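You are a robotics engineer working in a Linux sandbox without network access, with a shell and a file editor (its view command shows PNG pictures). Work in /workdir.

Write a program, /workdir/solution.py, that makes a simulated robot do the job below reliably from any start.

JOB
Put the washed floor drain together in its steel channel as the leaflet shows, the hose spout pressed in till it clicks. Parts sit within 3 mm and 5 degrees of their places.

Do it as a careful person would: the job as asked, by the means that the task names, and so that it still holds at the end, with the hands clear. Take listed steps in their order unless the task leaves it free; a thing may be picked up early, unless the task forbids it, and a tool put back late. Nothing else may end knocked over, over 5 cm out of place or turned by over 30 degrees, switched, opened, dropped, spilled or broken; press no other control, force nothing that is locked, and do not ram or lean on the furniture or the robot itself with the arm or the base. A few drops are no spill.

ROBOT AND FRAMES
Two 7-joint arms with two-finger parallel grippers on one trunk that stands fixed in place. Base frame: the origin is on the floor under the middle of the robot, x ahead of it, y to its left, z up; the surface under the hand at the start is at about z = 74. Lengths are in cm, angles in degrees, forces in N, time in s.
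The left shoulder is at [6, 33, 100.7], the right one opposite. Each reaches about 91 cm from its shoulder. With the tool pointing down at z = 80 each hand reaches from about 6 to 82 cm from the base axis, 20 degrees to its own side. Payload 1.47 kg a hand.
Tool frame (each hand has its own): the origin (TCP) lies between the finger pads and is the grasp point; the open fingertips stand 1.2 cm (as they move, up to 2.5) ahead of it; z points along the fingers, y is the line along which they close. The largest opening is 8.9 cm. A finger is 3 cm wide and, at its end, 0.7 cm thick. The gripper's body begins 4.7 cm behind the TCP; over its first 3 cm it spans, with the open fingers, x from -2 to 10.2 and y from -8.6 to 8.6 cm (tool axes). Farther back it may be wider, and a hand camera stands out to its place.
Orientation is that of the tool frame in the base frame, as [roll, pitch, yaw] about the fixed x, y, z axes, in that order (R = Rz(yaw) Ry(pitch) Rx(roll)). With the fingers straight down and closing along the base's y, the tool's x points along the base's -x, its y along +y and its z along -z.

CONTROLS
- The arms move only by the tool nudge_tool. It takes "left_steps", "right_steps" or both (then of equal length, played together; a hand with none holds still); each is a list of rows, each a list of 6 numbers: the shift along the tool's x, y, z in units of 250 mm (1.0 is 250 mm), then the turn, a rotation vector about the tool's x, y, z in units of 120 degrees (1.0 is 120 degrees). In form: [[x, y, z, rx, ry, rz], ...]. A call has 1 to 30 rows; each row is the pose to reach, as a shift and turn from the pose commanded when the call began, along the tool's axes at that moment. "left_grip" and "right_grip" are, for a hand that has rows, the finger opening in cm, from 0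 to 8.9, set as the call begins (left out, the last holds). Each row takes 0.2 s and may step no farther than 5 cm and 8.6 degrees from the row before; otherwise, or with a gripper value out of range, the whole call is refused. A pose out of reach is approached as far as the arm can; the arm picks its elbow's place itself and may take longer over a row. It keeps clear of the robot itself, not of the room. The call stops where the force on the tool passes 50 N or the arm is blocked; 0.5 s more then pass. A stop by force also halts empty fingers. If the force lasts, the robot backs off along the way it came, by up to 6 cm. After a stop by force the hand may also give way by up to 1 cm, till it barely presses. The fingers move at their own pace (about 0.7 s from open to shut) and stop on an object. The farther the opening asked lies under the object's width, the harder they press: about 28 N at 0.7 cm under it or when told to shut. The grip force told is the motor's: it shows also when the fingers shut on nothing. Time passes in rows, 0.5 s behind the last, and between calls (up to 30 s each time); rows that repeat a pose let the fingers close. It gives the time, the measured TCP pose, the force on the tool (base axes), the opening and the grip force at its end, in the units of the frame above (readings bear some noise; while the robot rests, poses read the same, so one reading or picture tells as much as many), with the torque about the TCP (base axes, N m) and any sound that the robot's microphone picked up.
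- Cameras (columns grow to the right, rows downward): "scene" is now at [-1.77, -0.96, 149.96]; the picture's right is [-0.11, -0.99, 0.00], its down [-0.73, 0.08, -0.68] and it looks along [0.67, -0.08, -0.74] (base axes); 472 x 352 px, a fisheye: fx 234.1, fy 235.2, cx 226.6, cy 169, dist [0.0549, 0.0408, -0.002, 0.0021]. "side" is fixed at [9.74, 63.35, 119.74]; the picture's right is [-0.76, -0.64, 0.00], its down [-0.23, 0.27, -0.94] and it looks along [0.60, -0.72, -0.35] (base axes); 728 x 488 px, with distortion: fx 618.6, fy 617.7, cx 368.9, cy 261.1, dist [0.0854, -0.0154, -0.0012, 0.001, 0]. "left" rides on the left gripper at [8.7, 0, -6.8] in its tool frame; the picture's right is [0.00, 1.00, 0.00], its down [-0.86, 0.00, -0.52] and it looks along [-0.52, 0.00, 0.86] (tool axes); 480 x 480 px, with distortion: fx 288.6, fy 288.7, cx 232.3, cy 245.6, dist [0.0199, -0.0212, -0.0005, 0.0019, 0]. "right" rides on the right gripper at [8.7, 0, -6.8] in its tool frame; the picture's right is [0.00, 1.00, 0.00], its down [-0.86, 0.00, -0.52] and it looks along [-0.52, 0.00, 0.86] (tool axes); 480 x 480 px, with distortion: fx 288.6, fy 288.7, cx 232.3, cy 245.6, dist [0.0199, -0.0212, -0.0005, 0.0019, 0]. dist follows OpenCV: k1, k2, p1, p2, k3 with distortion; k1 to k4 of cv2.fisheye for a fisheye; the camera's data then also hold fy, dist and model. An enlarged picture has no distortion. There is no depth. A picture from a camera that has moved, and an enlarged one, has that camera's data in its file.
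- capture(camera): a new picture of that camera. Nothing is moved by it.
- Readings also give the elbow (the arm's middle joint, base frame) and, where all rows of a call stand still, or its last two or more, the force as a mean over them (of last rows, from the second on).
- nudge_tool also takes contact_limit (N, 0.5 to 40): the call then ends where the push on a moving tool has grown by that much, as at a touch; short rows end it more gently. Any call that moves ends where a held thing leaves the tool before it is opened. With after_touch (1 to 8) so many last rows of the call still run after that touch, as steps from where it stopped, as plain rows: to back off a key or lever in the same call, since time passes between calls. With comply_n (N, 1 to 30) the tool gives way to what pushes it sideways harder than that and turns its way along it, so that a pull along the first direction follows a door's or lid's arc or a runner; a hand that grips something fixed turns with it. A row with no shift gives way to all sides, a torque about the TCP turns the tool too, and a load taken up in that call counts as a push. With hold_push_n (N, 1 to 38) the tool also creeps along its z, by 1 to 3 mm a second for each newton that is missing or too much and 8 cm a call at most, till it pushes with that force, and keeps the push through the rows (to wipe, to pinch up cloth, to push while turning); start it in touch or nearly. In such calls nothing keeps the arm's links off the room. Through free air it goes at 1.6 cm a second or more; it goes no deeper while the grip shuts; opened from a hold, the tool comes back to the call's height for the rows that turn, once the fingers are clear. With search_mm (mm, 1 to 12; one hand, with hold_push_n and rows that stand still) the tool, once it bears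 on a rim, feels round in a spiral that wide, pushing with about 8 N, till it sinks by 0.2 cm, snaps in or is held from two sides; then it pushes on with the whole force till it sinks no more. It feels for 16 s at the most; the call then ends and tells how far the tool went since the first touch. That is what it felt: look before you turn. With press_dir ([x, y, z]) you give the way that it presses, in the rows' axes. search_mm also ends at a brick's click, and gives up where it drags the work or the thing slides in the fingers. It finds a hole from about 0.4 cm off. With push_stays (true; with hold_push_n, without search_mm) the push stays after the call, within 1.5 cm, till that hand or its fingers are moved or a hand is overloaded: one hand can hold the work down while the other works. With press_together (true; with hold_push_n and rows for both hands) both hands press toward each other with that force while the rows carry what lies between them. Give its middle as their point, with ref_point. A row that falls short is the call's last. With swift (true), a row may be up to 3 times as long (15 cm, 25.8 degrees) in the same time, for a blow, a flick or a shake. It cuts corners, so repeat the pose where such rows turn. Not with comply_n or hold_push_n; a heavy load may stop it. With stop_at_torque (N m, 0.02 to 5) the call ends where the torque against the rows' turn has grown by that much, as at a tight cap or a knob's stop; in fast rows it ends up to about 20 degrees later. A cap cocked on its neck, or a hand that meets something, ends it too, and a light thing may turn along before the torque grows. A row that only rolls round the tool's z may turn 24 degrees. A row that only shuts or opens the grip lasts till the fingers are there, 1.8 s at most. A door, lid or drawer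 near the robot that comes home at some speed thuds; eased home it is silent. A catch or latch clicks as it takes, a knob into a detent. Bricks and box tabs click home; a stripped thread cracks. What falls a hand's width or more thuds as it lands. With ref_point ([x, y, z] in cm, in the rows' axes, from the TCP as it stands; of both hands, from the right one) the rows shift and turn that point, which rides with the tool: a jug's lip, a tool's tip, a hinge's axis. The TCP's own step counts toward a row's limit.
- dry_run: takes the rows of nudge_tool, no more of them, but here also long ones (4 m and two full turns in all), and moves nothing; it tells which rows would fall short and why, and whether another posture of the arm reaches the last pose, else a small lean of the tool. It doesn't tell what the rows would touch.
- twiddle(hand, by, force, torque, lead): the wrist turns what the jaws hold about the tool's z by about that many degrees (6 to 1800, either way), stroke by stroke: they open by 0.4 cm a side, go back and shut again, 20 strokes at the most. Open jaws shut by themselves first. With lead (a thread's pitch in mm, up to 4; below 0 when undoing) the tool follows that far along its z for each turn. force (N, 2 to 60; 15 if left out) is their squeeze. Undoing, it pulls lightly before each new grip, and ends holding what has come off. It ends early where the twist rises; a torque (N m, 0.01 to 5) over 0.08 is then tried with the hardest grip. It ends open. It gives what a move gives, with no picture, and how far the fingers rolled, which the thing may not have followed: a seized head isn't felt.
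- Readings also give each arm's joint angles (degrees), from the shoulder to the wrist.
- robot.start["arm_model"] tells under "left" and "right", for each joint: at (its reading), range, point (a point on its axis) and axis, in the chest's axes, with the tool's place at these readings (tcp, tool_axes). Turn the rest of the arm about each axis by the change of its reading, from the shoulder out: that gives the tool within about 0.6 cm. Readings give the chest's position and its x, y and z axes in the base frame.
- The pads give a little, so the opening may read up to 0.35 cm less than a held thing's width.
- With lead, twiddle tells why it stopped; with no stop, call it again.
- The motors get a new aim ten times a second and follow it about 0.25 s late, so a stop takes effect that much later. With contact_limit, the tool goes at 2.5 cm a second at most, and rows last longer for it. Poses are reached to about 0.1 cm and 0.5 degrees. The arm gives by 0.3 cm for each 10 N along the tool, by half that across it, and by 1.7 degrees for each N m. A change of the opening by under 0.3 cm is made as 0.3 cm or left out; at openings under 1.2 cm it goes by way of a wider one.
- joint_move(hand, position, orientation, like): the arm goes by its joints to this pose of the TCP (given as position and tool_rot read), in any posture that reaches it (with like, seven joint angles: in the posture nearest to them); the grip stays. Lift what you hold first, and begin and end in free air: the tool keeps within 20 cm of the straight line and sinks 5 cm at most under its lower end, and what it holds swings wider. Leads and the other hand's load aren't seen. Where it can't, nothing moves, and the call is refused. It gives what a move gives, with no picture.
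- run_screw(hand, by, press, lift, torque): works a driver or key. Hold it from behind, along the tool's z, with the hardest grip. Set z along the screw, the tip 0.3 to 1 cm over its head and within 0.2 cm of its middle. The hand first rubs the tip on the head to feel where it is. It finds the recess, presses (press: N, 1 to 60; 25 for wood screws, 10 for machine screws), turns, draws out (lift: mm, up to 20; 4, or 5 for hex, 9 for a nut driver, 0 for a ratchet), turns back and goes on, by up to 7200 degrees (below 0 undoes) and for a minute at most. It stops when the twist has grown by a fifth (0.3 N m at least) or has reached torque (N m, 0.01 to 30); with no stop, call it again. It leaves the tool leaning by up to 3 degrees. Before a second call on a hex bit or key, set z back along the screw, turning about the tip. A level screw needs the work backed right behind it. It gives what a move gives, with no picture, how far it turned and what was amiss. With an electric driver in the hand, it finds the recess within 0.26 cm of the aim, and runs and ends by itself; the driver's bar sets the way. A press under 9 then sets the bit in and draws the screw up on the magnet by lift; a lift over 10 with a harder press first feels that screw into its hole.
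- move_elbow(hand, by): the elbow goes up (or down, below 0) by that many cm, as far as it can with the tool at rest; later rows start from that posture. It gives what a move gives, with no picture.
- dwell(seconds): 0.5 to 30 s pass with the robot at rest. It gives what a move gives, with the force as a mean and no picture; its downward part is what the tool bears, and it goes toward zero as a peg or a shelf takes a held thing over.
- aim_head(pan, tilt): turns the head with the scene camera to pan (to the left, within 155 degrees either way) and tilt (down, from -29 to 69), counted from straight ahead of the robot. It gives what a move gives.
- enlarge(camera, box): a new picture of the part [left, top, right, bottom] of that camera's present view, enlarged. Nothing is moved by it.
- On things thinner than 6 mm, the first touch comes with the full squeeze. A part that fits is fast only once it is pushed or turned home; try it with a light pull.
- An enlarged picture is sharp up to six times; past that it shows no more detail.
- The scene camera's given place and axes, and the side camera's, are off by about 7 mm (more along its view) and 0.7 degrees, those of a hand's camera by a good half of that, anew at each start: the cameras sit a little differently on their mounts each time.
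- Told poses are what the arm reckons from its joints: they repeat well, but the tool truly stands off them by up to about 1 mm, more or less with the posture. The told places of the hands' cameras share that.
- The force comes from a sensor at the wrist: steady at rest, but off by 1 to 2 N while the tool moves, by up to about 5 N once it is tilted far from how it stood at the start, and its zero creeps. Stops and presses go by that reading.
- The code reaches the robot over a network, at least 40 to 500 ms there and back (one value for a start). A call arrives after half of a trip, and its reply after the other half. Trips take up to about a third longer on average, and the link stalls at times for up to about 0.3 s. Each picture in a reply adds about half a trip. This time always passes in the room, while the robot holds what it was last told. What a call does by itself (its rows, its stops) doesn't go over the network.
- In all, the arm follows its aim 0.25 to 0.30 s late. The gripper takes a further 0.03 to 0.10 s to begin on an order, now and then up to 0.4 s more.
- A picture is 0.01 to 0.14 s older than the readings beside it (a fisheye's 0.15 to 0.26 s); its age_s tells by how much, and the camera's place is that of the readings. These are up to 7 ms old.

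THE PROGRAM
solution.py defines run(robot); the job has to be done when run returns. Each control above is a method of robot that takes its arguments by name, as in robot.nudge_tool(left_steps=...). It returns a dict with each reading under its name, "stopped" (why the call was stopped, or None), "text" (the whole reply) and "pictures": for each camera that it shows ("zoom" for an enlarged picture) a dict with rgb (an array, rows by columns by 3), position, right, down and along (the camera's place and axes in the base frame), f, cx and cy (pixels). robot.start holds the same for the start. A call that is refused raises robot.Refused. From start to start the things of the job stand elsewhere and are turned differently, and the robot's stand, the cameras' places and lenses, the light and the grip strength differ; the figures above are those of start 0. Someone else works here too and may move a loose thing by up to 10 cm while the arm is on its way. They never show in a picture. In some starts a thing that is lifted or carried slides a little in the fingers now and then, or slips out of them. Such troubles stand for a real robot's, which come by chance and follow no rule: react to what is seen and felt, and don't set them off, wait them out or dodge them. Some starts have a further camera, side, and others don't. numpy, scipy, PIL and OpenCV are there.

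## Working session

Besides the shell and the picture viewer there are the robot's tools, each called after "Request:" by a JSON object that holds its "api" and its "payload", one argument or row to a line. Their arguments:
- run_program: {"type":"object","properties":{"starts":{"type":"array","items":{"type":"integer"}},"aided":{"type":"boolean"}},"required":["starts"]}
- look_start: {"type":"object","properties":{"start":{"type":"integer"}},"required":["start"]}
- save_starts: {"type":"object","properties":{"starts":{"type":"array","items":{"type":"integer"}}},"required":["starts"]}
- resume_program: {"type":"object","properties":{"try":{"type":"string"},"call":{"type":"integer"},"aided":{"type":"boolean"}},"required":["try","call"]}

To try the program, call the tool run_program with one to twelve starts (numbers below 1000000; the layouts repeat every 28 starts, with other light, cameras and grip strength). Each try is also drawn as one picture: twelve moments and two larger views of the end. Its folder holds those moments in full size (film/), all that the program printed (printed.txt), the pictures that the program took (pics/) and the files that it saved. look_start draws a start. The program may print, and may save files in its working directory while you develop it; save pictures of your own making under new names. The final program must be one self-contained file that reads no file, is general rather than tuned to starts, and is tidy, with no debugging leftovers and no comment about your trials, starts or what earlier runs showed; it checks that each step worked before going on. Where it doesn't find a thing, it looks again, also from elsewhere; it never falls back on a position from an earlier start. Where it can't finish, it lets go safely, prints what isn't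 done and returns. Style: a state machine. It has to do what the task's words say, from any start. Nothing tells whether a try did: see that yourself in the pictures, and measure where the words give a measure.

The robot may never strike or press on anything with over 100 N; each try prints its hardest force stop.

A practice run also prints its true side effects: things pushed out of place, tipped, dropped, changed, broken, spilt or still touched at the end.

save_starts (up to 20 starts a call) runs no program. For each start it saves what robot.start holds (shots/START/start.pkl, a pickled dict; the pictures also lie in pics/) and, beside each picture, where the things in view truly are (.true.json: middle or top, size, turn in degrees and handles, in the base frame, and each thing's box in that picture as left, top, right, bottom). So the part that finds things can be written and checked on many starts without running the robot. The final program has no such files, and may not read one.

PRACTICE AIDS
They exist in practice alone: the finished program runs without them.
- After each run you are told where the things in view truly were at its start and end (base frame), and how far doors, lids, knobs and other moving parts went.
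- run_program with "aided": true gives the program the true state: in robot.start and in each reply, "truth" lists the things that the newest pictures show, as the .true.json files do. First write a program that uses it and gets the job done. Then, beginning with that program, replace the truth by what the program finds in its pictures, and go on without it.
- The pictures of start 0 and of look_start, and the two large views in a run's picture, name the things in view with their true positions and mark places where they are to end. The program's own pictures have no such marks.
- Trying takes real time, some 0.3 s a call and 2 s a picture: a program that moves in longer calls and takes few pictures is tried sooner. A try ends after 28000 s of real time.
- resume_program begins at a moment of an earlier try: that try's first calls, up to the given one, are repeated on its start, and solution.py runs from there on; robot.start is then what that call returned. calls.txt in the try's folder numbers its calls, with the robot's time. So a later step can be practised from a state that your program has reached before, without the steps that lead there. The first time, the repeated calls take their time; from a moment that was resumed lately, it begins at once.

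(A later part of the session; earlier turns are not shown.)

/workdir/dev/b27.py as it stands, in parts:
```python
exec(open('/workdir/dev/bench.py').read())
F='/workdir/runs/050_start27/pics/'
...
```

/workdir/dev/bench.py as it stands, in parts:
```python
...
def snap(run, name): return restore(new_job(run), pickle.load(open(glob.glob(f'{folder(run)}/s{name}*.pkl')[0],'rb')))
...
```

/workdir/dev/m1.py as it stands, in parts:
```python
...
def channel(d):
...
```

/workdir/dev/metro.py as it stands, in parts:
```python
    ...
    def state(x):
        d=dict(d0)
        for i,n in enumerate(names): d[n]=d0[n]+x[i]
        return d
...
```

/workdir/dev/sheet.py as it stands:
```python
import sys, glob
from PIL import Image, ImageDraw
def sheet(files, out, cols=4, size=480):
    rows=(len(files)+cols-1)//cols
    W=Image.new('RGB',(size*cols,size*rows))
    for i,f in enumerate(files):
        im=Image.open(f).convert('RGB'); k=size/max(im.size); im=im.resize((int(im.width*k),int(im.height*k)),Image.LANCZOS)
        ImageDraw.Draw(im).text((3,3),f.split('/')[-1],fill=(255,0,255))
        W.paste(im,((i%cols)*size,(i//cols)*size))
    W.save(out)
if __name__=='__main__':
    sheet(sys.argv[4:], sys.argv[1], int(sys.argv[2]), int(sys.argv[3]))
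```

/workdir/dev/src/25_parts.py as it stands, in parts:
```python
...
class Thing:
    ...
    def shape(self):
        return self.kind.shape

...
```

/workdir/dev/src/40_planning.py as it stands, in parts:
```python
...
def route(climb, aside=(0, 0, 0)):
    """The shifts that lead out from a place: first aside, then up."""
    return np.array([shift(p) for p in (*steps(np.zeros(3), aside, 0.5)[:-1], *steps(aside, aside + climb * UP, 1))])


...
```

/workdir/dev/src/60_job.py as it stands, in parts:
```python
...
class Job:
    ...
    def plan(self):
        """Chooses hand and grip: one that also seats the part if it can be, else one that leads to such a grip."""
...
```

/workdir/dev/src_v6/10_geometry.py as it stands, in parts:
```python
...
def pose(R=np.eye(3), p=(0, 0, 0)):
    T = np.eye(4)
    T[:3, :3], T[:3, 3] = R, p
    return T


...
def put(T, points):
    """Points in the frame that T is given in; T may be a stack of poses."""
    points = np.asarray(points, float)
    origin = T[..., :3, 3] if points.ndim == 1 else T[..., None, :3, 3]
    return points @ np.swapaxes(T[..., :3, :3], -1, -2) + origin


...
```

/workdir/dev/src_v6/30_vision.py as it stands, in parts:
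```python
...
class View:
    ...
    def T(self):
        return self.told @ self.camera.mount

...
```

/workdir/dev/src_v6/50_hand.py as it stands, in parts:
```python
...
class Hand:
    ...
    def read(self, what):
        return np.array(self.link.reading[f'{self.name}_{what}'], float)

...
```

Request:
{"api": "run_program", "payload": {
  "starts": [1,3,5,7,9,16,20,24],
  "aided": true
}}

```text
start 1: the program ran to its end; ended at 342 s after 156 calls; force stops 0; side effects: none; picture: runs/060_start1/film.png
truly, at the start (base frame, cm): drain channel middle [51.3, -1.6, 79.3], turned -37.0 degrees; drain seal middle [72.1, 32.5, 75.2], turned 116.0 degrees; odour trap middle [57.5, 29.3, 76.7], turned 149.0 degrees; dip tube middle [75.3, 20.1, 76.4], turned -83.0 degrees; hair basket middle [74.6, 7.1, 75.4], turned -91.0 degrees; hair comb middle [51.8, -40.6, 75.1], turned 136.0 degrees; hair comb middle [47.7, -19.8, 75.1], turned 103.0 degrees; drain grate middle [85.5, -40.4, 75.0], turned 118.0 degrees; hose spout middle [47.6, -31.5, 75.8], turned 9.0 degrees
truly, at the end (base frame, cm): drain channel middle [51.3, -1.6, 79.3], turned -37.0 degrees; drain seal middle [51.3, -1.7, 78.9], turned 138.0 degrees; odour trap middle [57.5, 29.3, 76.7], turned 149.0 degrees; dip tube middle [75.3, 20.1, 76.4], turned -83.0 degrees; hair basket middle [74.6, 7.1, 75.4], turned -91.0 degrees; hair comb middle [51.8, -40.6, 75.1], turned 136.0 degrees; hair comb middle [47.7, -19.8, 75.1], turned 103.0 degrees; drain grate middle [85.5, -40.4, 75.0], turned 118.0 degrees; hose spout middle [47.6, -31.5, 75.8], turned 9.0 degrees; floor drain leaflet middle [93.5, 2.1, 87.3], turned -88.0 degrees
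SEAT: the seal has slipped out of the fingers
The seal sits within 0.7 mm and 0.4 degrees of its place.
Not done: odour trap, dip tube, hair basket, hair comb, hair comb, grate, hose spout
real 419 s, calls 156, pictures 40

start 3: the program ran to its end; ended at 1004 s after 414 calls; force stops 0; side effects: none; picture: runs/060_start3/film.png
truly, at the start (base frame, cm): drain channel middle [53.8, 5.3, 79.3], turned -82.0 degrees; drain seal middle [73.5, 2.0, 75.2], turned -59.0 degrees; odour trap middle [51.1, 33.8, 76.7], turned -82.0 degrees; dip tube middle [73.9, 40.6, 76.4], turned -90.0 degrees; hair basket middle [71.0, 30.5, 75.4], turned 67.0 degrees; hair comb middle [58.0, -27.4, 75.1], turned -21.0 degrees; hair comb middle [43.4, -36.7, 75.1], turned -167.0 degrees; drain grate middle [76.8, -36.8, 75.0], turned -82.0 degrees; hose spout middle [63.6, -43.2, 75.8], turned 95.0 degrees
truly, at the end (base frame, cm): drain channel middle [53.5, 5.5, 79.3], turned -82.0 degrees; drain seal middle [53.5, 5.5, 78.9], turned 20.0 degrees; odour trap middle [51.1, 33.8, 76.7], turned -82.0 degrees; dip tube middle [73.9, 40.6, 76.4], turned -90.0 degrees; hair basket middle [71.0, 30.5, 75.4], turned 67.0 degrees; hair comb middle [58.0, -27.4, 75.1], turned -21.0 degrees; hair comb middle [43.4, -36.7, 75.1], turned -167.0 degrees; drain grate middle [76.8, -36.8, 75.0], turned -82.0 degrees; hose spout middle [63.6, -43.2, 75.8], turned 95.0 degrees; floor drain leaflet middle [92.4, 11.7, 87.3], turned -91.0 degrees
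PICK: the seal is not where it was
SEAT: the seal has slipped out of the fingers
PICK: the seal is not where it was
PICK: the seal is not where it was
SEAT: the seal has slipped out of the fingers
SEAT: the seal has slipped out of the fingers
SEAT: the seal has slipped out of the fingers
The seal sits within 0.5 mm and 0.3 degrees of its place.
Not done: odour trap, dip tube, hair basket, hair comb, hair comb, grate, hose spout
real 1000 s, calls 414, pictures 113

start 5: the program ran to its end; ended at 275 s after 133 calls; force stops 0; side effects: none; picture: runs/060_start5/film.png
truly, at the start (base frame, cm): drain channel middle [49.5, 11.2, 79.3], turned -67.0 degrees; drain seal middle [69.1, 0.6, 75.2], turned -27.0 degrees; odour trap middle [69.7, 16.6, 76.7], turned -130.0 degrees; dip tube middle [65.8, 40.2, 76.4], turned 77.0 degrees; hair basket middle [75.6, 30.1, 75.4], turned -147.0 degrees; hair comb middle [66.1, -15.2, 75.1], turned 59.0 degrees; hair comb middle [76.2, -37.5, 75.1], turned 24.0 degrees; drain grate middle [88.1, -31.0, 75.0], turned 94.0 degrees; hose spout middle [41.0, -33.3, 75.8], turned -178.0 degrees
truly, at the end (base frame, cm): drain channel middle [49.5, 11.2, 79.3], turned -67.0 degrees; drain seal middle [49.6, 11.2, 78.9], turned -31.0 degrees; odour trap middle [69.7, 16.6, 76.7], turned -130.0 degrees; dip tube middle [65.8, 40.2, 76.4], turned 77.0 degrees; hair basket middle [75.6, 30.1, 75.4], turned -147.0 degrees; hair comb middle [66.1, -15.2, 75.1], turned 59.0 degrees; hair comb middle [76.2, -37.5, 75.1], turned 24.0 degrees; drain grate middle [88.1, -31.0, 75.0], turned 94.0 degrees; hose spout middle [41.0, -33.3, 75.8], turned -178.0 degrees; floor drain leaflet middle [91.9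, 19.9, 87.3], turned -92.0 degrees
PICK: the seal is not where it was
The seal sits within 0.7 mm and 0.3 degrees of its place.
Not done: odour trap, dip tube, hair basket, hair comb, hair comb, grate, hose spout
real 336 s, calls 133, pictures 34

start 7: the program ran to its end; ended at 1308 s after 505 calls; force stops 0; side effects: none; picture: runs/060_start7/film.png
truly, at the start (base frame, cm): drain channel middle [61.7, 3.8, 79.3], turned -91.0 degrees; drain seal middle [48.9, 9.4, 75.2], turned 105.0 degrees; odour trap middle [73.2, 30.1, 76.7], turned -139.0 degrees; dip tube middle [64.2, 45.8, 76.4], turned 146.0 degrees; hair basket middle [74.3, 20.7, 75.4], turned 82.0 degrees; hair comb middle [53.3, -17.1, 75.1], turned 94.0 degrees; hair comb middle [45.3, -4.6, 75.1], turned -164.0 degrees; drain grate middle [82.9, -29.5, 75.0], turned -86.0 degrees; hose spout middle [56.3, -26.9, 75.8], turned 108.0 degrees
truly, at the end (base frame, cm): drain channel middle [61.7, 3.8, 79.3], turned -91.0 degrees; drain seal middle [61.7, 3.9, 78.9], turned 174.0 degrees; odour trap middle [73.2, 30.1, 76.7], turned -139.0 degrees; dip tube middle [64.2, 45.8, 76.4], turned 146.0 degrees; hair basket middle [74.3, 20.7, 75.4], turned 82.0 degrees; hair comb middle [53.3, -17.1, 75.1], turned 94.0 degrees; hair comb middle [45.3, -4.6, 75.1], turned -164.0 degrees; drain grate middle [82.9, -29.5, 75.0], turned -86.0 degrees; hose spout middle [56.3, -26.9, 75.8], turned 108.0 degrees; floor drain leaflet middle [93.2, 13.2, 87.3], turned -93.0 degrees
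SEAT: the seal has slipped out of the fingers
PICK: the seal is not where it was
SEAT: the seal has slipped out of the fingers
TOPPLE: the left hand did not arrive
SEAT: the seal has slipped out of the fingers
SEAT: the seal has slipped out of the fingers
The seal sits within 0.7 mm and 0.8 degrees of its place.
Not done: odour trap, dip tube, hair basket, hair comb, hair comb, grate, hose spout
real 1272 s, calls 505, pictures 122

start 9: the program ran to its end; ended at 745 s after 323 calls; force stops 0; side effects: none; picture: runs/060_start9/film.png
truly, at the start (base frame, cm): drain channel middle [53.2, 15.9, 79.3], turned -95.0 degrees; drain seal middle [65.1, 47.9, 75.2], turned 133.0 degrees; odour trap middle [73.6, 20.7, 76.7], turned -75.0 degrees; dip tube middle [60.5, 38.7, 76.4], turned 13.0 degrees; hair basket middle [72.0, 12.1, 75.4], turned 136.0 degrees; hair comb middle [66.2, -5.2, 75.1], turned -110.0 degrees; hair comb middle [64.0, -19.7, 75.1], turned -10.0 degrees; drain grate middle [82.7, -18.1, 75.0], turned -85.0 degrees; hose spout middle [54.4, -20.2, 75.8], turned 99.0 degrees
truly, at the end (base frame, cm): drain channel middle [53.1, 15.9, 79.3], turned -95.0 degrees; drain seal middle [53.2, 15.9, 79.0], turned 67.0 degrees; odour trap middle [73.6, 20.7, 76.7], turned -75.0 degrees; dip tube middle [60.5, 38.7, 76.4], turned 13.0 degrees; hair basket middle [72.0, 12.1, 75.4], turned 136.0 degrees; hair comb middle [66.2, -5.2, 75.1], turned -110.0 degrees; hair comb middle [64.0, -19.7, 75.1], turned -10.0 degrees; drain grate middle [82.7, -18.1, 75.0], turned -85.0 degrees; hose spout middle [54.4, -20.2, 75.8], turned 99.0 degrees; floor drain leaflet middle [90.3, 29.0, 87.3], turned -87.0 degrees
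SEAT: the seal has slipped out of the fingers
PICK: the seal is not where it was
SEAT: the seal has slipped out of the fingers
SEAT: the seal has slipped out of the fingers
The seal sits within 0.7 mm and 1.5 degrees of its place.
Not done: odour trap, dip tube, hair basket, hair comb, hair comb, grate, hose spout
real 861 s, calls 323, pictures 80

start 16: the program ran to its end; ended at 245 s after 113 calls; force stops 0; side effects: none; picture: runs/060_start16/film.png
truly, at the start (base frame, cm): drain channel middle [64.9, 8.1, 79.3], turned -91.0 degrees; drain seal middle [41.6, 10.4, 75.2], turned -109.0 degrees; odour trap middle [74.5, 49.3, 76.7], turned 120.0 degrees; dip tube middle [62.8, 36.6, 76.4], turned -112.0 degrees; hair basket middle [81.2, 11.9, 75.4], turned -62.0 degrees; hair comb middle [51.6, 0.3, 75.1], turned -110.0 degrees; hair comb middle [62.0, -41.3, 75.1], turned -94.0 degrees; drain grate middle [80.1, -12.0, 75.0], turned -83.0 degrees; hose spout middle [59.9, -23.2, 75.8], turned 21.0 degrees
truly, at the end (base frame, cm): drain channel middle [64.9, 8.2, 79.3], turned -91.0 degrees; drain seal middle [64.9, 8.1, 78.9], turned -94.0 degrees; odour trap middle [74.5, 49.3, 76.7], turned 120.0 degrees; dip tube middle [62.8, 36.6, 76.4], turned -112.0 degrees; hair basket middle [81.2, 11.9, 75.4], turned -62.0 degrees; hair comb middle [51.6, 0.3, 75.1], turned -110.0 degrees; hair comb middle [62.0, -41.3, 75.1], turned -94.0 degrees; drain grate middle [80.1, -12.0, 75.0], turned -83.0 degrees; hose spout middle [59.9, -23.2, 75.8], turned 21.0 degrees; floor drain leaflet middle [98.9, 15.0, 87.3], turned -90.0 degrees
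The seal sits within 0.5 mm and 0.3 degrees of its place.
Not done: odour trap, dip tube, hair basket, hair comb, hair comb, grate, hose spout
real 314 s, calls 113, pictures 27

start 20: the program ran to its end; ended at 789 s after 301 calls; force stops 0; side effects: none; picture: runs/060_start20/film.png
truly, at the start (base frame, cm): drain channel middle [50.6, -1.3, 79.3], turned -159.0 degrees; drain seal middle [66.4, 14.5, 75.2], turned 174.0 degrees; odour trap middle [84.6, 30.5, 76.7], turned -173.0 degrees; dip tube middle [78.1, 22.1, 76.4], turned 143.0 degrees; hair basket middle [49.7, 14.7, 75.4], turned 108.0 degrees; hair comb middle [76.1, -43.3, 75.1], turned 113.0 degrees; hair comb middle [59.7, -40.1, 75.1], turned 71.0 degrees; drain grate middle [75.3, -24.1, 75.0], turned 87.0 degrees; hose spout middle [62.3, -33.2, 75.8], turned -113.0 degrees
truly, at the end (base frame, cm): drain channel middle [50.3, -1.0, 79.3], turned -159.0 degrees; drain seal middle [50.3, -1.1, 78.9], turned 155.0 degrees; odour trap middle [84.6, 30.5, 76.7], turned -173.0 degrees; dip tube middle [78.1, 22.1, 76.4], turned 143.0 degrees; hair basket middle [49.7, 14.7, 75.4], turned 108.0 degrees; hair comb middle [76.1, -43.3, 75.1], turned 113.0 degrees; hair comb middle [59.7, -40.1, 75.1], turned 71.0 degrees; drain grate middle [75.3, -24.1, 75.0], turned 87.0 degrees; hose spout middle [62.3, -33.2, 75.8], turned -113.0 degrees
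SEAT: the seal has slipped out of the fingers
SEAT: the seal has slipped out of the fingers
SEAT: the seal has slipped out of the fingers
SEAT: the seal has slipped out of the fingers
The seal sits within 0.8 mm and 0.3 degrees of its place.
Not done: odour trap, dip tube, hair basket, hair comb, hair comb, grate, hose spout
real 808 s, calls 301, pictures 83

start 24: the program ran to its end; ended at 732 s after 259 calls; force stops 0; side effects: fd seal on the floor; picture: runs/060_start24/film.png
truly, at the start (base frame, cm): drain channel middle [62.6, 6.9, 79.3], turned 95.0 degrees; drain seal middle [68.1, 29.5, 75.2], turned 127.0 degrees; odour trap middle [75.3, 45.2, 76.7], turned 115.0 degrees; dip tube middle [43.0, 33.1, 76.4], turned -29.0 degrees; hair basket middle [77.7, 10.7, 75.4], turned -115.0 degrees; hair comb middle [61.5, -21.0, 75.1], turned 10.0 degrees; hair comb middle [63.0, -40.0, 75.1], turned -13.0 degrees; drain grate middle [78.9, -24.4, 75.0], turned -97.0 degrees; hose spout middle [52.6, -33.5, 75.8], turned 144.0 degrees
truly, at the end (base frame, cm): drain channel middle [62.6, 6.9, 79.3], turned 95.0 degrees; drain seal middle [23.0, 58.9, 2.6], turned 3.0 degrees; odour trap middle [75.3, 45.2, 76.7], turned 115.0 degrees; dip tube middle [43.0, 33.1, 76.4], turned -29.0 degrees; hair basket middle [77.7, 10.7, 75.4], turned -115.0 degrees; hair comb middle [61.5, -21.0, 75.1], turned 10.0 degrees; hair comb middle [63.0, -40.0, 75.1], turned -13.0 degrees; drain grate middle [78.9, -24.4, 75.0], turned -97.0 degrees; hose spout middle [52.6, -33.5, 75.8], turned 144.0 degrees
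SEAT: the seal has slipped out of the fingers
      ^^^^^^^^^^^^^^^^^^^^^^^^^^^^^^
SystemError: dev abort

real 806 s, calls 259, pictures 64
```

```bash
cd /workdir; for s in 24 7 3; do echo "== $s"; grep -E "^[A-Z]|TROUBLE|  ->|DROP" runs/060_start$s/log.txt | sed -n '5,$p' | cut -c1-110 | awk '{printf "%s; ", $0} END{print ""}' | sed 's/ real [0-9]* call / @/g; s/ seal//g' | cut -c1-3500; done
```

```text
== 24
NEXT_PART  @61; FIND @61; PLAN @68;   -> PICK left cost 0.43 grip [0.   2.18 3.4 ] lean 0 w 1.4; PICK @68; INSPECT @78;   -> SEAT left cost 0.48 grip [0.62 2.03 3.26] lean 0 w 1.4; SEAT @79;   DROP [11.45 -4.88 14.06];   TROUBLE the has slipped out of the fingers; RECOVER @82; FIND @87; SEARCH @87; SEARCH @90; FIND @97; PLAN @102; TOPPLE @102; FIND @107; SEARCH @109; SEARCH @112; SEARCH @120; TAKE_STOCK @120; FIND @136; SEARCH @145; SEARCH @151; SEARCH @153; SEARCH @163; TAKE_STOCK @163; FIND @183; SEARCH @191; SEARCH @199; SEARCH @202; SEARCH @209; TAKE_STOCK @209; FIND @227; SEARCH @227; FIND @230; SEARCH @235; SEARCH @237; SEARCH @246; TAKE_STOCK @246; 
== 7
NEXT_PART  @61; FIND @61; PLAN @68;   -> PICK right cost 0.44 grip [0.   2.18 3.4 ] lean 0 w 1.4; PICK @68; INSPECT @83;   -> SEAT right cost 0.30 grip [ 2.15 -0.46  3.41] lean 1 w 1.4; SEAT @84;   DROP [-2.01  3.68 16.67];   TROUBLE the has slipped out of the fingers; RECOVER @87; FIND @93; SEARCH @93; SEARCH @96; FIND @102; PLAN @108;   -> PICK left cost 6.81 grip [-0.67  1.93 -1.25] lean 158 w 0.9; PICK @108;   TROUBLE the is not where it was; RECOVER @119; FIND @125; SEARCH @125; SEARCH @128; FIND @133; PLAN @139;   -> PICK left cost 6.38 grip [-0.76  1.93 -1.48] lean 158 w 0.9; PICK @139; INSPECT @150;   -> HAND_OVER left cost 5.65 grip [-1.99  1.01  3.64] lean 15 w 1.4; HAND_OVER @151; INSPECT @167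;   -> SEAT right cost 0.79 grip [-2.1   0.97  3.89] lean 15 w 1.4; SEAT @168;   DROP [ 0.52  1.76 21.34];   TROUBLE the has slipped out of the fingers; RECOVER @173; TAKE_STOCK @178; FIND @192; SEARCH @195; SEARCH @201; SEARCH @207; TAKE_STOCK @207; FIND @228; PLAN @236; TOPPLE @236; FIND @245; PLAN @257; TOPPLE @257; FIND @268; PLAN @280; TOPPLE @280; FIND @291; PLAN @304; TOPPLE @304;   TROUBLE the left hand did not arrive; RECOVER @314; FIND @320; SEARCH @330; FIND @332; SEARCH @340; FIND @347; PLAN @352;   -> PICK left cost 1.29 grip [-0.46 -2.18  3.64] lean 15 w 1.4; PICK @352; INSPECT @367;   -> SEAT left cost 0.56 grip [-1.58 -1.46  3.76] lean 24 w 1.4; SEAT @368;   DROP [-0.04  0.17 14.54];   TROUBLE the has slipped out of the fingers; RECOVER @372; FIND @377; SEARCH @377; SEARCH @379; FIND @385; PLAN @391;   -> PICK left cost 1.23 grip [ 0.31 -2.18  4.12] lean 8 w 1.4; PICK @391; INSPECT @403;   -> SEAT left cost 0.31 grip [-1.39  1.83  4.22] lean 7 w 1.4; SEAT @404;   DROP [-0.43  0.49 14.72];   TROUBLE the has slipped out of the fingers; RECOVER @407; TAKE_STOCK @412; FIND @430; SEARCH @430; SEARCH @434; FIND @441; PLAN @446;   -> PICK left cost 5.93 grip [-0.84  1.93 -1.67] lean 158 w 0.9; PICK @446; INSPECT @457;   -> HAND_OVER left cost 4.92 grip [ 1.66 -1.49  3.64] lean 15 w 1.4; HAND_OVER @458; INSPECT @474;   -> SEAT right cost 0.74 grip [ 1.71 -1.52  3.9 ] lean 15 w 1.4; SEAT @475; CHECK @489; PRESS @493; CHECK @501; 
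== 3
NEXT_PART  @64; FIND @64; PLAN @69;   -> PICK left cost 1.07 grip [-0.46 -2.18  3.64] lean 15 w 1.4; PICK @69;   TROUBLE the is not where it was; RECOVER @79; FIND @85; SEARCH @85; FIND @88; PLAN @94;   -> PICK right cost 0.53 grip [ 0.   -2.18  3.4 ] lean 0 w 1.4; PICK @94; INSPECT @107;   -> SEAT right cost 0.28 grip [ 0.73 -2.14  3.35] lean 0 w 1.4; SEAT @108;   DROP [ 0.03 -0.06 13.88];   TROUBLE the has slipped out of the fingers; RECOVER @111; FIND @116; SEARCH @116; SEARCH @123; FIND @129; PLAN @136;   -> PICK left cost 0.89 grip [-0.25 -2.18  3.68] lean 8 w 1.4; PICK @136;   TROUBLE the is not where it was; RECOVER @142; TAKE_STOCK @148; FIND @162; SEARCH @165; SEARCH @169; FIND @176; PLAN @181; TOPPLE @181; FIND @186; PLAN @191;   -> PICK right cost 0.43 grip [0.   2.18 3.4 ] lean 0 w 1.4; PICK @191;   TROUBLE the is not where it was; RECOVER @202; FIND @208; SEARCH @208; SEARCH @210; FIND @219; PLAN @225;   -> PICK left cost 0.43 grip [0.   2.18 3.4 ] lean 0 w 1.4; PICK @225; INSPECT @236;   -> SEAT left cost 0.22 grip [ 0.5  -2.13  3.36] lean 0 w 1.4; SEAT @237;   DROP [-0.83  0.66 14.72];   TROUBLE the has slipped out of the fingers; RECOVER @240; FIND @246; SEARCH @246; SEARCH @249; FIND @255; PLAN @260;   -> PICK left cost 0.65 grip [0.   2.18 3.7 ] lean 0 w 1.4; PICK @260; INSPECT @270;   -> SEAT left cost 0.19 grip [-1.87  1.21  3.71] lean 1 w 1.4; SEAT @271;   DROP [-0.43  0.35 15.04];   TROUBLE the has slipped out of the fingers; RECOVER @274; TAKE_STOCK @280; FIND @303; SEARCH @303; SEARCH @307; FIND @316; PLAN @321; TOPPLE @321; FIND @330; PLAN @336;   -> PICK left cost 0.46 grip [0.   2.18 3.4 ] lean 0 w 1.4; PICK @336; INSPECT @350;   -> SEAT left cost 0.13 grip [1.57 1.51 3.42] lean 0 w 1.4; SEAT @351;   DROP [ 0.01  0.44 16.98];   TROUBLE the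 has slipped out of the fingers; RECOVER @354; FIND @360; SEARCH @360; SEARCH @363; FIND @370; PLAN @375;   -> PICK left cost 0.81 grip [0.25 2.18 3.68] lean 8 w 1.4; PICK @375; INSPECT @384;   -> SEAT left cost 0.20 grip [-1.84 -1.3   3.78] lean 8 w 1.4; SEAT @385; CHECK @397; PRESS @402; CHECK @410; 
```

```bash
cd /workdir; grep -n -B6 -A22 "DROP" runs/060_start24/log.txt | cut -c1-200 | head -80
```

```text
87-  c78 nudge l n7 t200 [67.92 31.6  90.2 ] F [-0.1  0.   0.3] w 1.37 24.7 q [-3 32  5 83 -3 65  4] 
88-INSPECT seal real 260 call 78
89-  -> SEAT left cost 0.48 grip [0.62 2.03 3.26] lean 0 w 1.4
90-    v19 0.62  | hannel e[0.03 0.08 0.03] tilt 0/0 | seal e[-0.02  0.02 -0.  ] tilt 1/0
91-SEAT seal real 262 call 79
92-  c80 nudge l n6 t204 [66.28 20.92 90.17] F [ 0.  -0.3  0. ] w 1.37 24.8 q [ 6 32  7 85 -4 64 17] 
93:  DROP seal [11.45 -4.88 14.06]
94-  c81 nudge l n4 t205 [66.28 20.92 90.17] F [-0.1 -0.3  0. ] w 3.37 0.0 q [ 6 32  7 84 -4 64 17] 
95-  c82 nudge l n4 t207 [66.29 20.92 90.19] F [ 0.  -0.1 -0.1] w 0.36 0.0 q [ 6 32  7 84 -4 64 17] 
96-  TROUBLE the seal has slipped out of the fingers
97-RECOVER seal real 268 call 82
98-  c83 nudge l n12 t211 [ 47.22  -2.23 100.69] F [-1.3 -0.2 -0.9] w 0.36 0.0 q [ 51  10   7 108 -50  70 109] 
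99-    v20 0.24 0.49 0.49 J1.01 J2.05 J2.05 0.49  | hannel e[0.03 0.05 0.01] tilt 0/0
100-  c85 nudge l n9 t215 [ 53.79   6.84 101.61] F [-1.1 -0.6 -0.2] w 0.36 0.0 q [ 38  14  -1  93 -22  76 125] 
101-  c86 nudge l n9 t218 [ 58.68  13.02 104.95] F [-0.1 -0.2  0. ] w 0.36 0.0 q [ 27  17  -7  82   2  81 140] 
102-    v21 0.44 0.44 J1.93 J1.93 0.44 0.46  | hannel e[0.01 0.08 0.01] tilt 0/0
103-FIND seal real 280 call 87
104-SEARCH seal real 280 call 87
105-  c88 nudge l n7 t222 [65.75 17.69 96.63] F [ 0.1 -1.   0.1] w 0.36 0.1 q [17 30 -3 77  1 74 90] 
106-  c89 nudge l n7 t224 [69.67 22.26 89.79] F [-0.2 -0.1  0. ] w 0.36 0.0 q [ 9 39  1 74 -1 68 55] 
107-    v22 0.22 0.21 0.18 0.16 J0.00 J0.66 J0.57 J0.64  | hannel e[0.01 0.08 0.01] tilt 0/0
108-SEARCH seal real 288 call 90
109-  c91 nudge l n11 t229 [66.58 14.65 96.56] F [-0.2  0.3  0. ] w 0.36 0.1 q [ 10  32  13  75 -12  72  -1] 
110-  c92 nudge l n11 t232 [ 62.26   8.21 102.9 ] F [-0.4 -0.2 -0.1] w 0.36 0.1 q [ 10  26  24  76 -21  77 -60] 
111-  c93 nudge l n10 t235 [ 58.05   3.98 108.  ] F [-0.5 -0.1 -0.4] w 0.36 0.0 q [   9   21   33   77  -26   80 -107] 
112-    v23 0.45 0.46 0.46 0.41 0.41 0.41 0.46 0.42 0.39 0.41 0.33 0.45 0.30 0.40  | hannel e[0.01 0.08 0.01] tilt 0/0
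113-  c95 nudge l n9 t242 [ 55.88  18.12 104.35] F [ 0.8  0.6 -0.2] w 0.36 0.1 q [ -16    8   26   97   18   76 -102] 
114-  c96 nudge l n8 t244 [ 56.86  27.56 107.46] F [ 0.8  1.4 -1.2] w 0.36 0.1 q [ -28    1   16  109   47   75 -102] 
115-    v24 J2.13 J2.19 J1.34 J1.35 J1.32 J1.27 J1.35 J1.48 J1.35 J1.13 J1.28 J1.00 J1.37 J0.92  | hannel e[0.01 0.08 0.01] tilt 0/0 | seal e[-0.12  0.01 -0.11] tilt 71/72
```

```bash
cd /workdir; sed -n 115,140p runs/060_start24/log.txt | cut -c1-220; echo; awk '/^PLAN seal real [0-9]* call 236/,/^PICK seal real [0-9]* call 352/' runs/060_start7/log.txt | grep -E "^[A-Z]|TROUBLE|tilt| L6" | cut -c1-220
cat > /tmp/t39.py <<'E'
exec(open('/workdir/dev/bench.py').read())
for run,s in (('060_start24','102_plan'),('060_start7','236_plan'),('060_start7','257_plan'),('060_start7','280_plan'),('060_start7','304_plan'),('060_start3','181_plan'),('060_start3','321_plan')):
    job=snap(run,s); p=job.part; L=inv(job.channel.pose)@p.pose; t=time.time()
    job.plan(); m=job.move
    print(run,s,p.middle,put(L,p.shape.middle),L[:3,2],m.state.name,m.hand.name,'%.2f'%m.cost,'tool',(inv(job.channel.pose)@m.target)[:3,2],put(inv(job.channel.pose),m.target[:3,3]),m.grip and m.grip.width, m.route.shape==(4,4) and job.channel.pose[:3,:3].T@m.route[:3,3],'%.1fs'%(time.time()-t))
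E
python /tmp/t39.py; python dev/sheet.py /tmp/s.png 4 360 runs/060_start24/v02[4-9].jpg runs/060_start24/v03[0-1].jpg
```

```text
    v24 J2.13 J2.19 J1.34 J1.35 J1.32 J1.27 J1.35 J1.48 J1.35 J1.13 J1.28 J1.00 J1.37 J0.92  | hannel e[0.01 0.08 0.01] tilt 0/0 | seal e[-0.12  0.01 -0.11] tilt 71/72
FIND seal real 317 call 97
  c98 nudge l n6 t253 [62.43 30.34 94.16] F [ 0.4  1.8 -1.1] w 0.36 0.0 q [ -30   19   19  107   46   61 -112] 
    v25 0.58 0.32 0.23 0.58 0.30 0.58 J2.45 J1.87 J1.78 J2.46 J1.88 J2.45  | hannel e[0.01 0.08 0.01] tilt 0/0 | seal e[-0.06 -0.08 -0.16] tilt 72/72
  c100 nudge l n8 t257 [62.76 22.86 95.  ] F [ 0.4  1.5 -0.1] w 0.36 0.0 q [ -16   24   22   93   16   67 -120] 
  c101 nudge l n8 t259 [63.77 17.16 98.41] F [ 0.1  0.3 -0.3] w 0.36 0.1 q [  -2   26   23   81  -10   74 -128] 
    v26 0.59 0.59 0.58 0.24 J2.47 J2.46 J2.47 J1.77  | hannel e[0.01 0.08 0.01] tilt 0/0 | seal e[-0.06 -0.01 -0.02] tilt 72/72
PLAN seal real 329 call 102
TOPPLE seal real 331 call 102
  c103 nudge l n12 t266 [62.98 17.26 98.52] F [-0.4 -0.1  0.2] w 1.24 0.0 q [  6  24  12  82  -5  75 -56] 
  c104 nudge l n12 t269 [62.5  17.14 99.29] F [-0.1 -0.2 -0.6] w 1.24 0.0 q [13 23  3 83 -1 74  7] 
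  c105 nudge l n28 L6 t276 [62.5  17.25 88.27] F [-0.2 -0.1 -0.7] w 1.24 0.0 q [13 27  3 95 -2 58  7] 
  c106 nudge l n20 L6 t280 [67.01 19.01 88.36] F [ 0.1 -0.7  0.1] w 1.15 0.2 q [11 34  2 83 -2 62  5] 
  c107 nudge l n4 t282 [66.95 18.94 92.34] F [ 0.  -0.1 -0.7] w 1.15 0.0 q [11 33  3 79 -2 68  5] 
FIND seal real 345 call 107
  c108 nudge l n5 t284 [68.66 17.89 98.46] F [-0.2  0.  -0.2] w 1.15 0.1 q [ 10  37   6  62  -4  81 -14] 
    v27 0.12 0.17 0.11 0.19 0.08 0.16 J1.06 J1.03 J1.18 J1.07 J0.68 J0.32  | hannel e[0.01 0.08 0.01] tilt 0/0 | seal e[ -2.14   0.82 -12.12] tilt 72/5
SEARCH seal real 348 call 109
  c110 nudge l n12 t289 [64.86 33.66 95.67] F [ 0.3  0.7 -0.9] w 1.15 0.0 q [-4 27 -4 83 18 75 28] 
  c111 nudge l n12 t292 [59.04 45.35 93.89] F [ 0.8  1.  -1.1] w 1.15 0.0 q [-13  20 -14 100  36  72  64] 
    v28 J0.62 J0.61 J0.77 J0.65 J0.65 J0.64 J0.53 J0.82 J0.56 J0.84 J0.98 J0.79 J1.02 J0.97  | hannel e[0.01 0.08 0.01] tilt 0/0
SEARCH seal real 359 call 112
  c113 nudge l n11 t299 [61.04 35.08 95.99] F [ 0.7  0.8 -1. ] w 1.15 0.1 q [-6 19 -4 95 22 72 22] 
  c114 nudge l n11 t302 [61.58 24.97 99.03] F [ 0.4  0.8 -0.8] w 1.15 0.0 q [  0  19   6  89   7  74 -21] 
  c115 nudge l n11 t305 [ 60.62  13.99 103.13] F [-0.6  0.3 -1.1] w 1.15 0.1 q [  7  19  16  83  -8  77 -67] 
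  c116 nudge l n11 t308 [ 57.97   3.92 107.93] F [-0.7 -0.6 -1.9] w 1.15 0.0 q [  15   20   26   78  -23   80 -108] 

PLAN seal real 739 call 236
TOPPLE seal real 741 call 236
  c243 nudge l n28 L6 t664 [15.57 -7.66 80.72] F [-0.4  0.   0.2] w 1.33 0.0 q [ 34   8  42 139 -10  35  -6] 
  c244 nudge l n20 L6 t669 [20.31 -7.72 80.73] F [-0.6  0.2  0.1] w 1.33 0.0 q [ 31  11  39 136 -12  36 -11] 
FIND seal real 757 call 245
    v62 0.25 0.17 J2.12 J0.76  | hannel e[ 0.15 -0.01 -0.02] tilt 0/0 | seal e[-42.89 -14.83  -3.68] tilt 72/40
    v63 0.27 0.24 J1.64 J0.99  | hannel e[ 0.15 -0.01 -0.02] tilt 0/0 | seal e[-42.97 -14.81  -3.66] tilt 72/40
PLAN seal real 773 call 257
TOPPLE seal real 775 call 257
  c266 nudge l n28 L6 t720 [ 15.51 -11.32  80.62] F [-0.3  0.  -0.4] w 1.33 0.1 q [ 25  20  53 131 -25  39   7] 
  c267 nudge l n20 L6 t725 [ 20.29 -11.3   80.74] F [-0.6  0.1 -0.5] w 1.33 0.0 q [ 22  22  51 128 -26  41   1] 
FIND seal real 792 call 268
    v64 0.21 J1.62 0.39 0.45 0.15 0.44 0.38 0.20 J1.87 J2.14 J1.31 J2.11 J2.12 J1.73  | hannel e[ 0.15 -0.01 -0.02] tilt 0/0 | seal e[-42.04 -17.94  -1.95] tilt 69/40
    v65 0.13 J1.09 0.18 0.18 0.17 0.30 J1.32 J1.21 J1.23 J1.48  | hannel e[ 0.15 -0.01 -0.02] tilt 0/0 | seal e[-42.02 -17.04  -2.81] tilt 101/40
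PLAN seal real 808 call 280
TOPPLE seal real 808 call 280
  c289 nudge l n28 L6 t776 [ 23.74 -13.48  81.15] F [-0.4  0.  -0.4] w 1.33 0.0 q [ 46  20  24 121 -12  41  18] 
  c290 nudge l n24 L6 t782 [ 17.81 -13.51  81.2 ] F [-0.1 -0.2 -0.4] w 1.33 0.1 q [ 50  17  26 126 -12  40  25] 
FIND seal real 824 call 291
    v66 0.21 0.20 J2.17 J1.33  | hannel e[ 0.15 -0.01 -0.02] tilt 0/0 | seal e[-42.9  -20.03  -3.68] tilt 72/40
    v67 0.17 0.18 J1.46 J1.33  | hannel e[ 0.15 -0.01 -0.02] tilt 0/0 | seal e[-42.95 -20.08  -3.68] tilt 72/40
PLAN seal real 839 call 304
TOPPLE seal real 840 call 304
  TROUBLE the left hand did not arrive
RECOVER seal real 851 call 314
    v68 0.53 0.53 J2.08 J2.08 0.53  | hannel e[ 0.14  0.05 -0.06] tilt 0/0 | seal e[-42.95 -20.08  -3.68] tilt 72/40
    v69 0.33 0.29 0.49 J1.81 J1.33 J2.06 0.49 0.50  | hannel e[ 0.23  0.07 -0.13] tilt 0/0 | seal e[-42.95 -20.08  -3.68] tilt 72/40
FIND seal real 860 call 320
    v70 0.40 J1.57 0.20 0.35 0.39 0.21 0.23 0.41 J1.92 J1.87 J1.81 J1.85 J1.86 J1.78  | hannel e[ 0.23  0.07 -0.13] tilt 0/0 | seal e[-42.47 -23.21  -3.03] tilt 72/40
    v71 0.25 J1.31 0.18 0.31 0.20 0.16 J1.04 J1.47 J1.37 J1.03  | hannel e[ 0.23  0.07 -0.13] tilt 0/0 | seal e[-42.47 -23.21  -3.03] tilt 72/40
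SEARCH seal real 874 call 330
    v72 J1.22 J1.11 0.37 0.33 0.27 0.38 J1.12 J0.74 J1.22 J1.11 J1.34 J1.26 J1.11 J1.21  | hannel e[ 0.23  0.07 -0.13] tilt 0/0 | seal e[-43.64 -37.33  -4.71] tilt 78/40
FIND seal real 879 call 332
    v73 0.14 J1.18 0.16 0.10 0.12 0.12 0.13 0.19 J1.00 J0.92 J0.87 J0.86 J0.81 J0.62  | hannel e[ 0.23  0.07 -0.13] tilt 0/0
SEARCH seal real 889 call 340
    v74 0.38 0.56 0.30 0.44 0.38 0.38 0.39 0.37 0.34 0.25 0.53 0.34 0.47 0.24  | hannel e[ 0.23  0.07 -0.13] tilt 0/0
    v75 J1.16 J1.06 J0.57 J0.81 J0.81 J1.45 J1.45 J1.22 J0.71 J0.88 J1.24 J0.86 J0.97 J1.10  | hannel e[ 0.23  0.07 -0.13] tilt 0/0 | seal e[ 0.11 -1.45  2.39] tilt 141/40
FIND seal real 908 call 347
    v76 0.17 J0.60 0.21 0.21 0.17 0.62 0.27 0.08 J1.71 J1.59 J1.68 J2.36 J1.78 J0.51  | hannel e[ 0.23  0.07 -0.13] tilt 0/0 | seal e[ 0.11 -0.01 -0.14] tilt 40/40
    v77 0.12 J0.38 0.58 0.22 0.29 0.19 J2.33 J0.98 J2.03 J1.43  | hannel e[ 0.23  0.07 -0.13] tilt 0/0 | seal e[ 0.05  0.03 -0.03] tilt 40/40
PLAN seal real 919 call 352
PICK seal real 921 call 352
060_start24 102_plan [65.24 18.29 84.08] [11.   -3.72 10.09] [-0.25  0.92  0.31] TOPPLE left -2.00 tool [-0.  0. -1.] [10.25 -0.99 14.27] None [ 1.27 -4.63  0.  ] 1.7s
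060_start7 236_plan [18.49 -7.72 76.53] [-12.02  43.23   2.57] [-0.01  0.95  0.3 ] TOPPLE left -1.67 tool [-0.  0. -1.] [-12.04  46.08   6.73] None [ 0.04 -4.8   0.  ] 1.9s
060_start7 257_plan [ 18.43 -11.31  76.54] [-15.61  43.24   2.58] [-0.02  0.95  0.3 ] TOPPLE left -1.94 tool [-0.  0. -1.] [-15.67  46.09   6.74] None [ 0.1 -4.8  0. ] 1.4s
060_start7 280_plan [ 19.38 -13.54  77.39] [-17.83  42.27   3.43] [ 0.03 -0.98 -0.18] TOPPLE left -2.00 tool [-0.  0. -1.] [-17.72  37.78   7.23] None [-0.16  6.    0.  ] 0.3s
060_start7 304_plan [ 18.45 -16.58  76.52] [-20.88  43.16   2.57] [0.   0.95 0.31] TOPPLE left -2.00 tool [ 0.  0. -1.] [-20.87  47.21   6.73] None [-0.02 -6.    0.  ] 1.3s
060_start3 181_plan [53.46  4.79 80.21] [-0.39  0.44  6.33] [ 0.76 -0.49  0.43] TOPPLE left -2.00 tool [-0.  0. -1.] [ 2.75 -1.57 10.5 ] None [-5.05  3.24  0.  ] 1.4s
060_start3 321_plan [53.21  5.   80.48] [-0.13  0.63  6.6 ] [ 0.28 -0.96  0.06] TOPPLE right -2.00 tool [-0. -0. -1.] [ 1.08 -3.5  10.59] None [-1.69  5.76  0.  ] 0.4s
```

View /tmp/s.png

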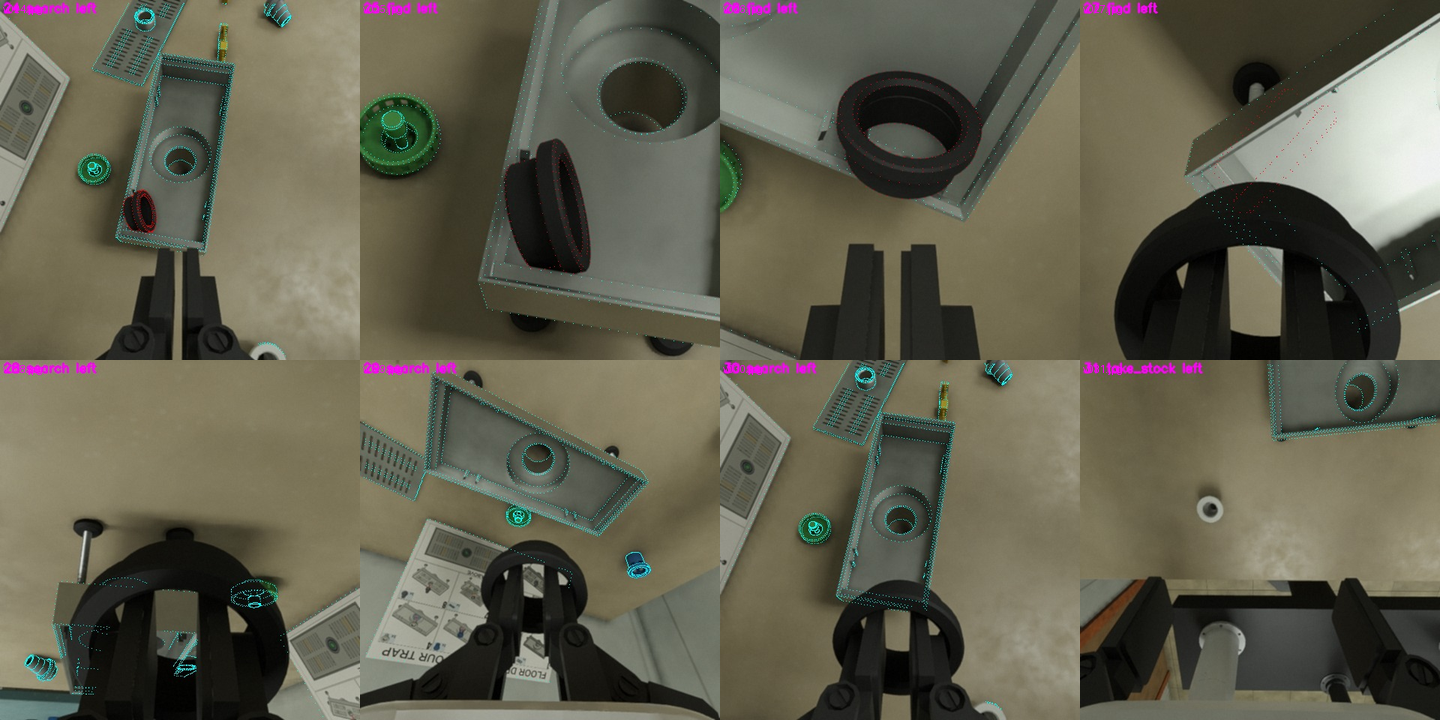

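```bash
cd /workdir; awk '/^RECOVER seal real [0-9]* call 173/,/^PLAN seal real [0-9]* call 236/' runs/060_start7/log.txt | grep -E "^[A-Z]|TROUBLE|tilt" | cut -c1-260; python dev/sheet.py /tmp/s.png 4 400 runs/060_start7/v04[89].jpg runs/060_start7/v05[0-9].jpg runs/060_start7/v06[0-3].jpg
```

```text
RECOVER seal real 546 call 173
    v46 0.53 0.53 0.53 J2.11 J2.11 J2.11 0.54  | hannel e[0.2  0.14 0.04] tilt 0/0
    v47 0.30 0.47 J1.10 J1.91 0.47 0.45  | hannel e[ 0.15 -0.01 -0.02] tilt 0/0
TAKE_STOCK seal real 555 call 178
    v48   | hannel e[ 0.15 -0.01 -0.02] tilt 0/0
    v49 0.14 0.17 0.21 J1.12 J1.35 J1.35 J1.58 J1.03 J0.69 J0.94 J0.53 J0.73 J0.79 J0.99  | hannel e[ 0.15 -0.01 -0.02] tilt 0/0 | p tube e[ 0.22 -0.06 -0.11] tilt 0/0 | r comb e[ 0.19  0.01 -0.09] tilt 0/0 | r comb e[ 0.26 -0.05 -0.09] tilt 0/0 |  spout e[ 0.
    v50   | hannel e[ 0.15 -0.01 -0.02] tilt 0/0 | p tube e[ 0.22 -0.06 -0.11] tilt 0/0 | r comb e[ 0.19  0.01 -0.09] tilt 0/0 | r comb e[ 0.26 -0.05 -0.09] tilt 0/0 |  spout e[ 0.33  0.   -0.11] tilt 104/104
    v51 0.31 J2.66 J1.73 J1.69 0.52 0.36 0.34 0.38 J2.30 J1.52 J1.99 J1.92 0.40 J0.89  | hannel e[ 0.15 -0.01 -0.02] tilt 0/0 | seal e[ 11.33 -69.76  -3.68] tilt 72/40 | r trap e[ 0.04 -0.02 -0.18] tilt 0/0 | p tube e[ 0.22 -0.06 -0.11] tilt 0/0 | basket e[-0.
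FIND seal real 602 call 192
    v52 0.12 0.16 0.15 0.12 0.13 0.35 J0.56 J0.56 J0.46 J0.55 J0.43 J0.74  | hannel e[ 0.15 -0.01 -0.02] tilt 0/0
SEARCH seal real 612 call 195
    v53 0.19 0.46 0.36 0.31 J0.78 J0.00 J0.54 J0.00  | hannel e[ 0.15 -0.01 -0.02] tilt 0/0
SEARCH seal real 623 call 201
    v54 0.29 0.51 0.51 0.55 0.31 0.48 0.31 0.38 0.37 0.25 0.32 0.23 0.35 0.40  | hannel e[ 0.15 -0.01 -0.02] tilt 0/0
    v55 J0.84 J1.10 J0.86 J1.19 J0.72 J1.19 J1.46 J1.66 J0.65 J0.69 J0.95 J0.80 J0.76 J1.17  | hannel e[ 0.15 -0.01 -0.02] tilt 0/0
SEARCH seal real 642 call 207
TAKE_STOCK seal real 642 call 207
    v56   | hannel e[ 0.15 -0.01 -0.02] tilt 0/0
    v57 0.29 0.17 0.21 0.21 J0.81 J1.29 J1.88 J0.87 J0.77 J0.58 J0.73 J0.83 J0.68 J0.77  | hannel e[ 0.15 -0.01 -0.02] tilt 0/0 | seal e[-41.44  -7.15  -3.68] tilt 72/40 | r trap e[ 0.32 -0.02 -0.18] tilt 0/0 | basket e[ 0.13  0.11 -0.16] tilt 0/0 | r comb e[ 
    v58   | eaflet e[-2.33  0.1  -0.  ] tilt 63/0 | hannel e[ 0.15 -0.01 -0.02] tilt 0/0 | seal e[-41.44  -7.15  -3.68] tilt 72/40 | r trap e[ 0.32 -0.02 -0.18] tilt 0/0 | basket e[ 0.13  0.11 -0.16] tilt 0/0 | r comb e[ 0.27  0.31 -0.09] tilt 180/0 | r comb e
    v59 0.71 0.47 0.24 0.37 J2.09 J1.43 J1.26 0.29 J0.61  | hannel e[ 0.15 -0.01 -0.02] tilt 0/0 | seal e[-41.44  -7.15  -3.68] tilt 72/40 | r trap e[ 0.32 -0.02 -0.18] tilt 0/0 | p tube e[ 0.24  0.07 -0.11] tilt 0/0 | basket e[ 0.13  0.11 -0.16] tilt 0/0 | r 
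FIND seal real 726 call 228
    v60 J0.78 J1.86 0.30 0.41 0.43 0.18 0.21 0.35 J1.77 J1.59 J1.96 J1.28 J1.85 J0.83  | hannel e[ 0.15 -0.01 -0.02] tilt 0/0 | seal e[-42.31 -11.64  -2.82] tilt 81/40
    v61 0.18 0.16 J1.44 J0.60 0.17 0.16 0.28 0.26 J1.22 J1.36 J1.45 J1.15  | hannel e[ 0.15 -0.01 -0.02] tilt 0/0 | seal e[-42.91 -11.22  -3.67] tilt 72/40
PLAN seal real 739 call 236
```

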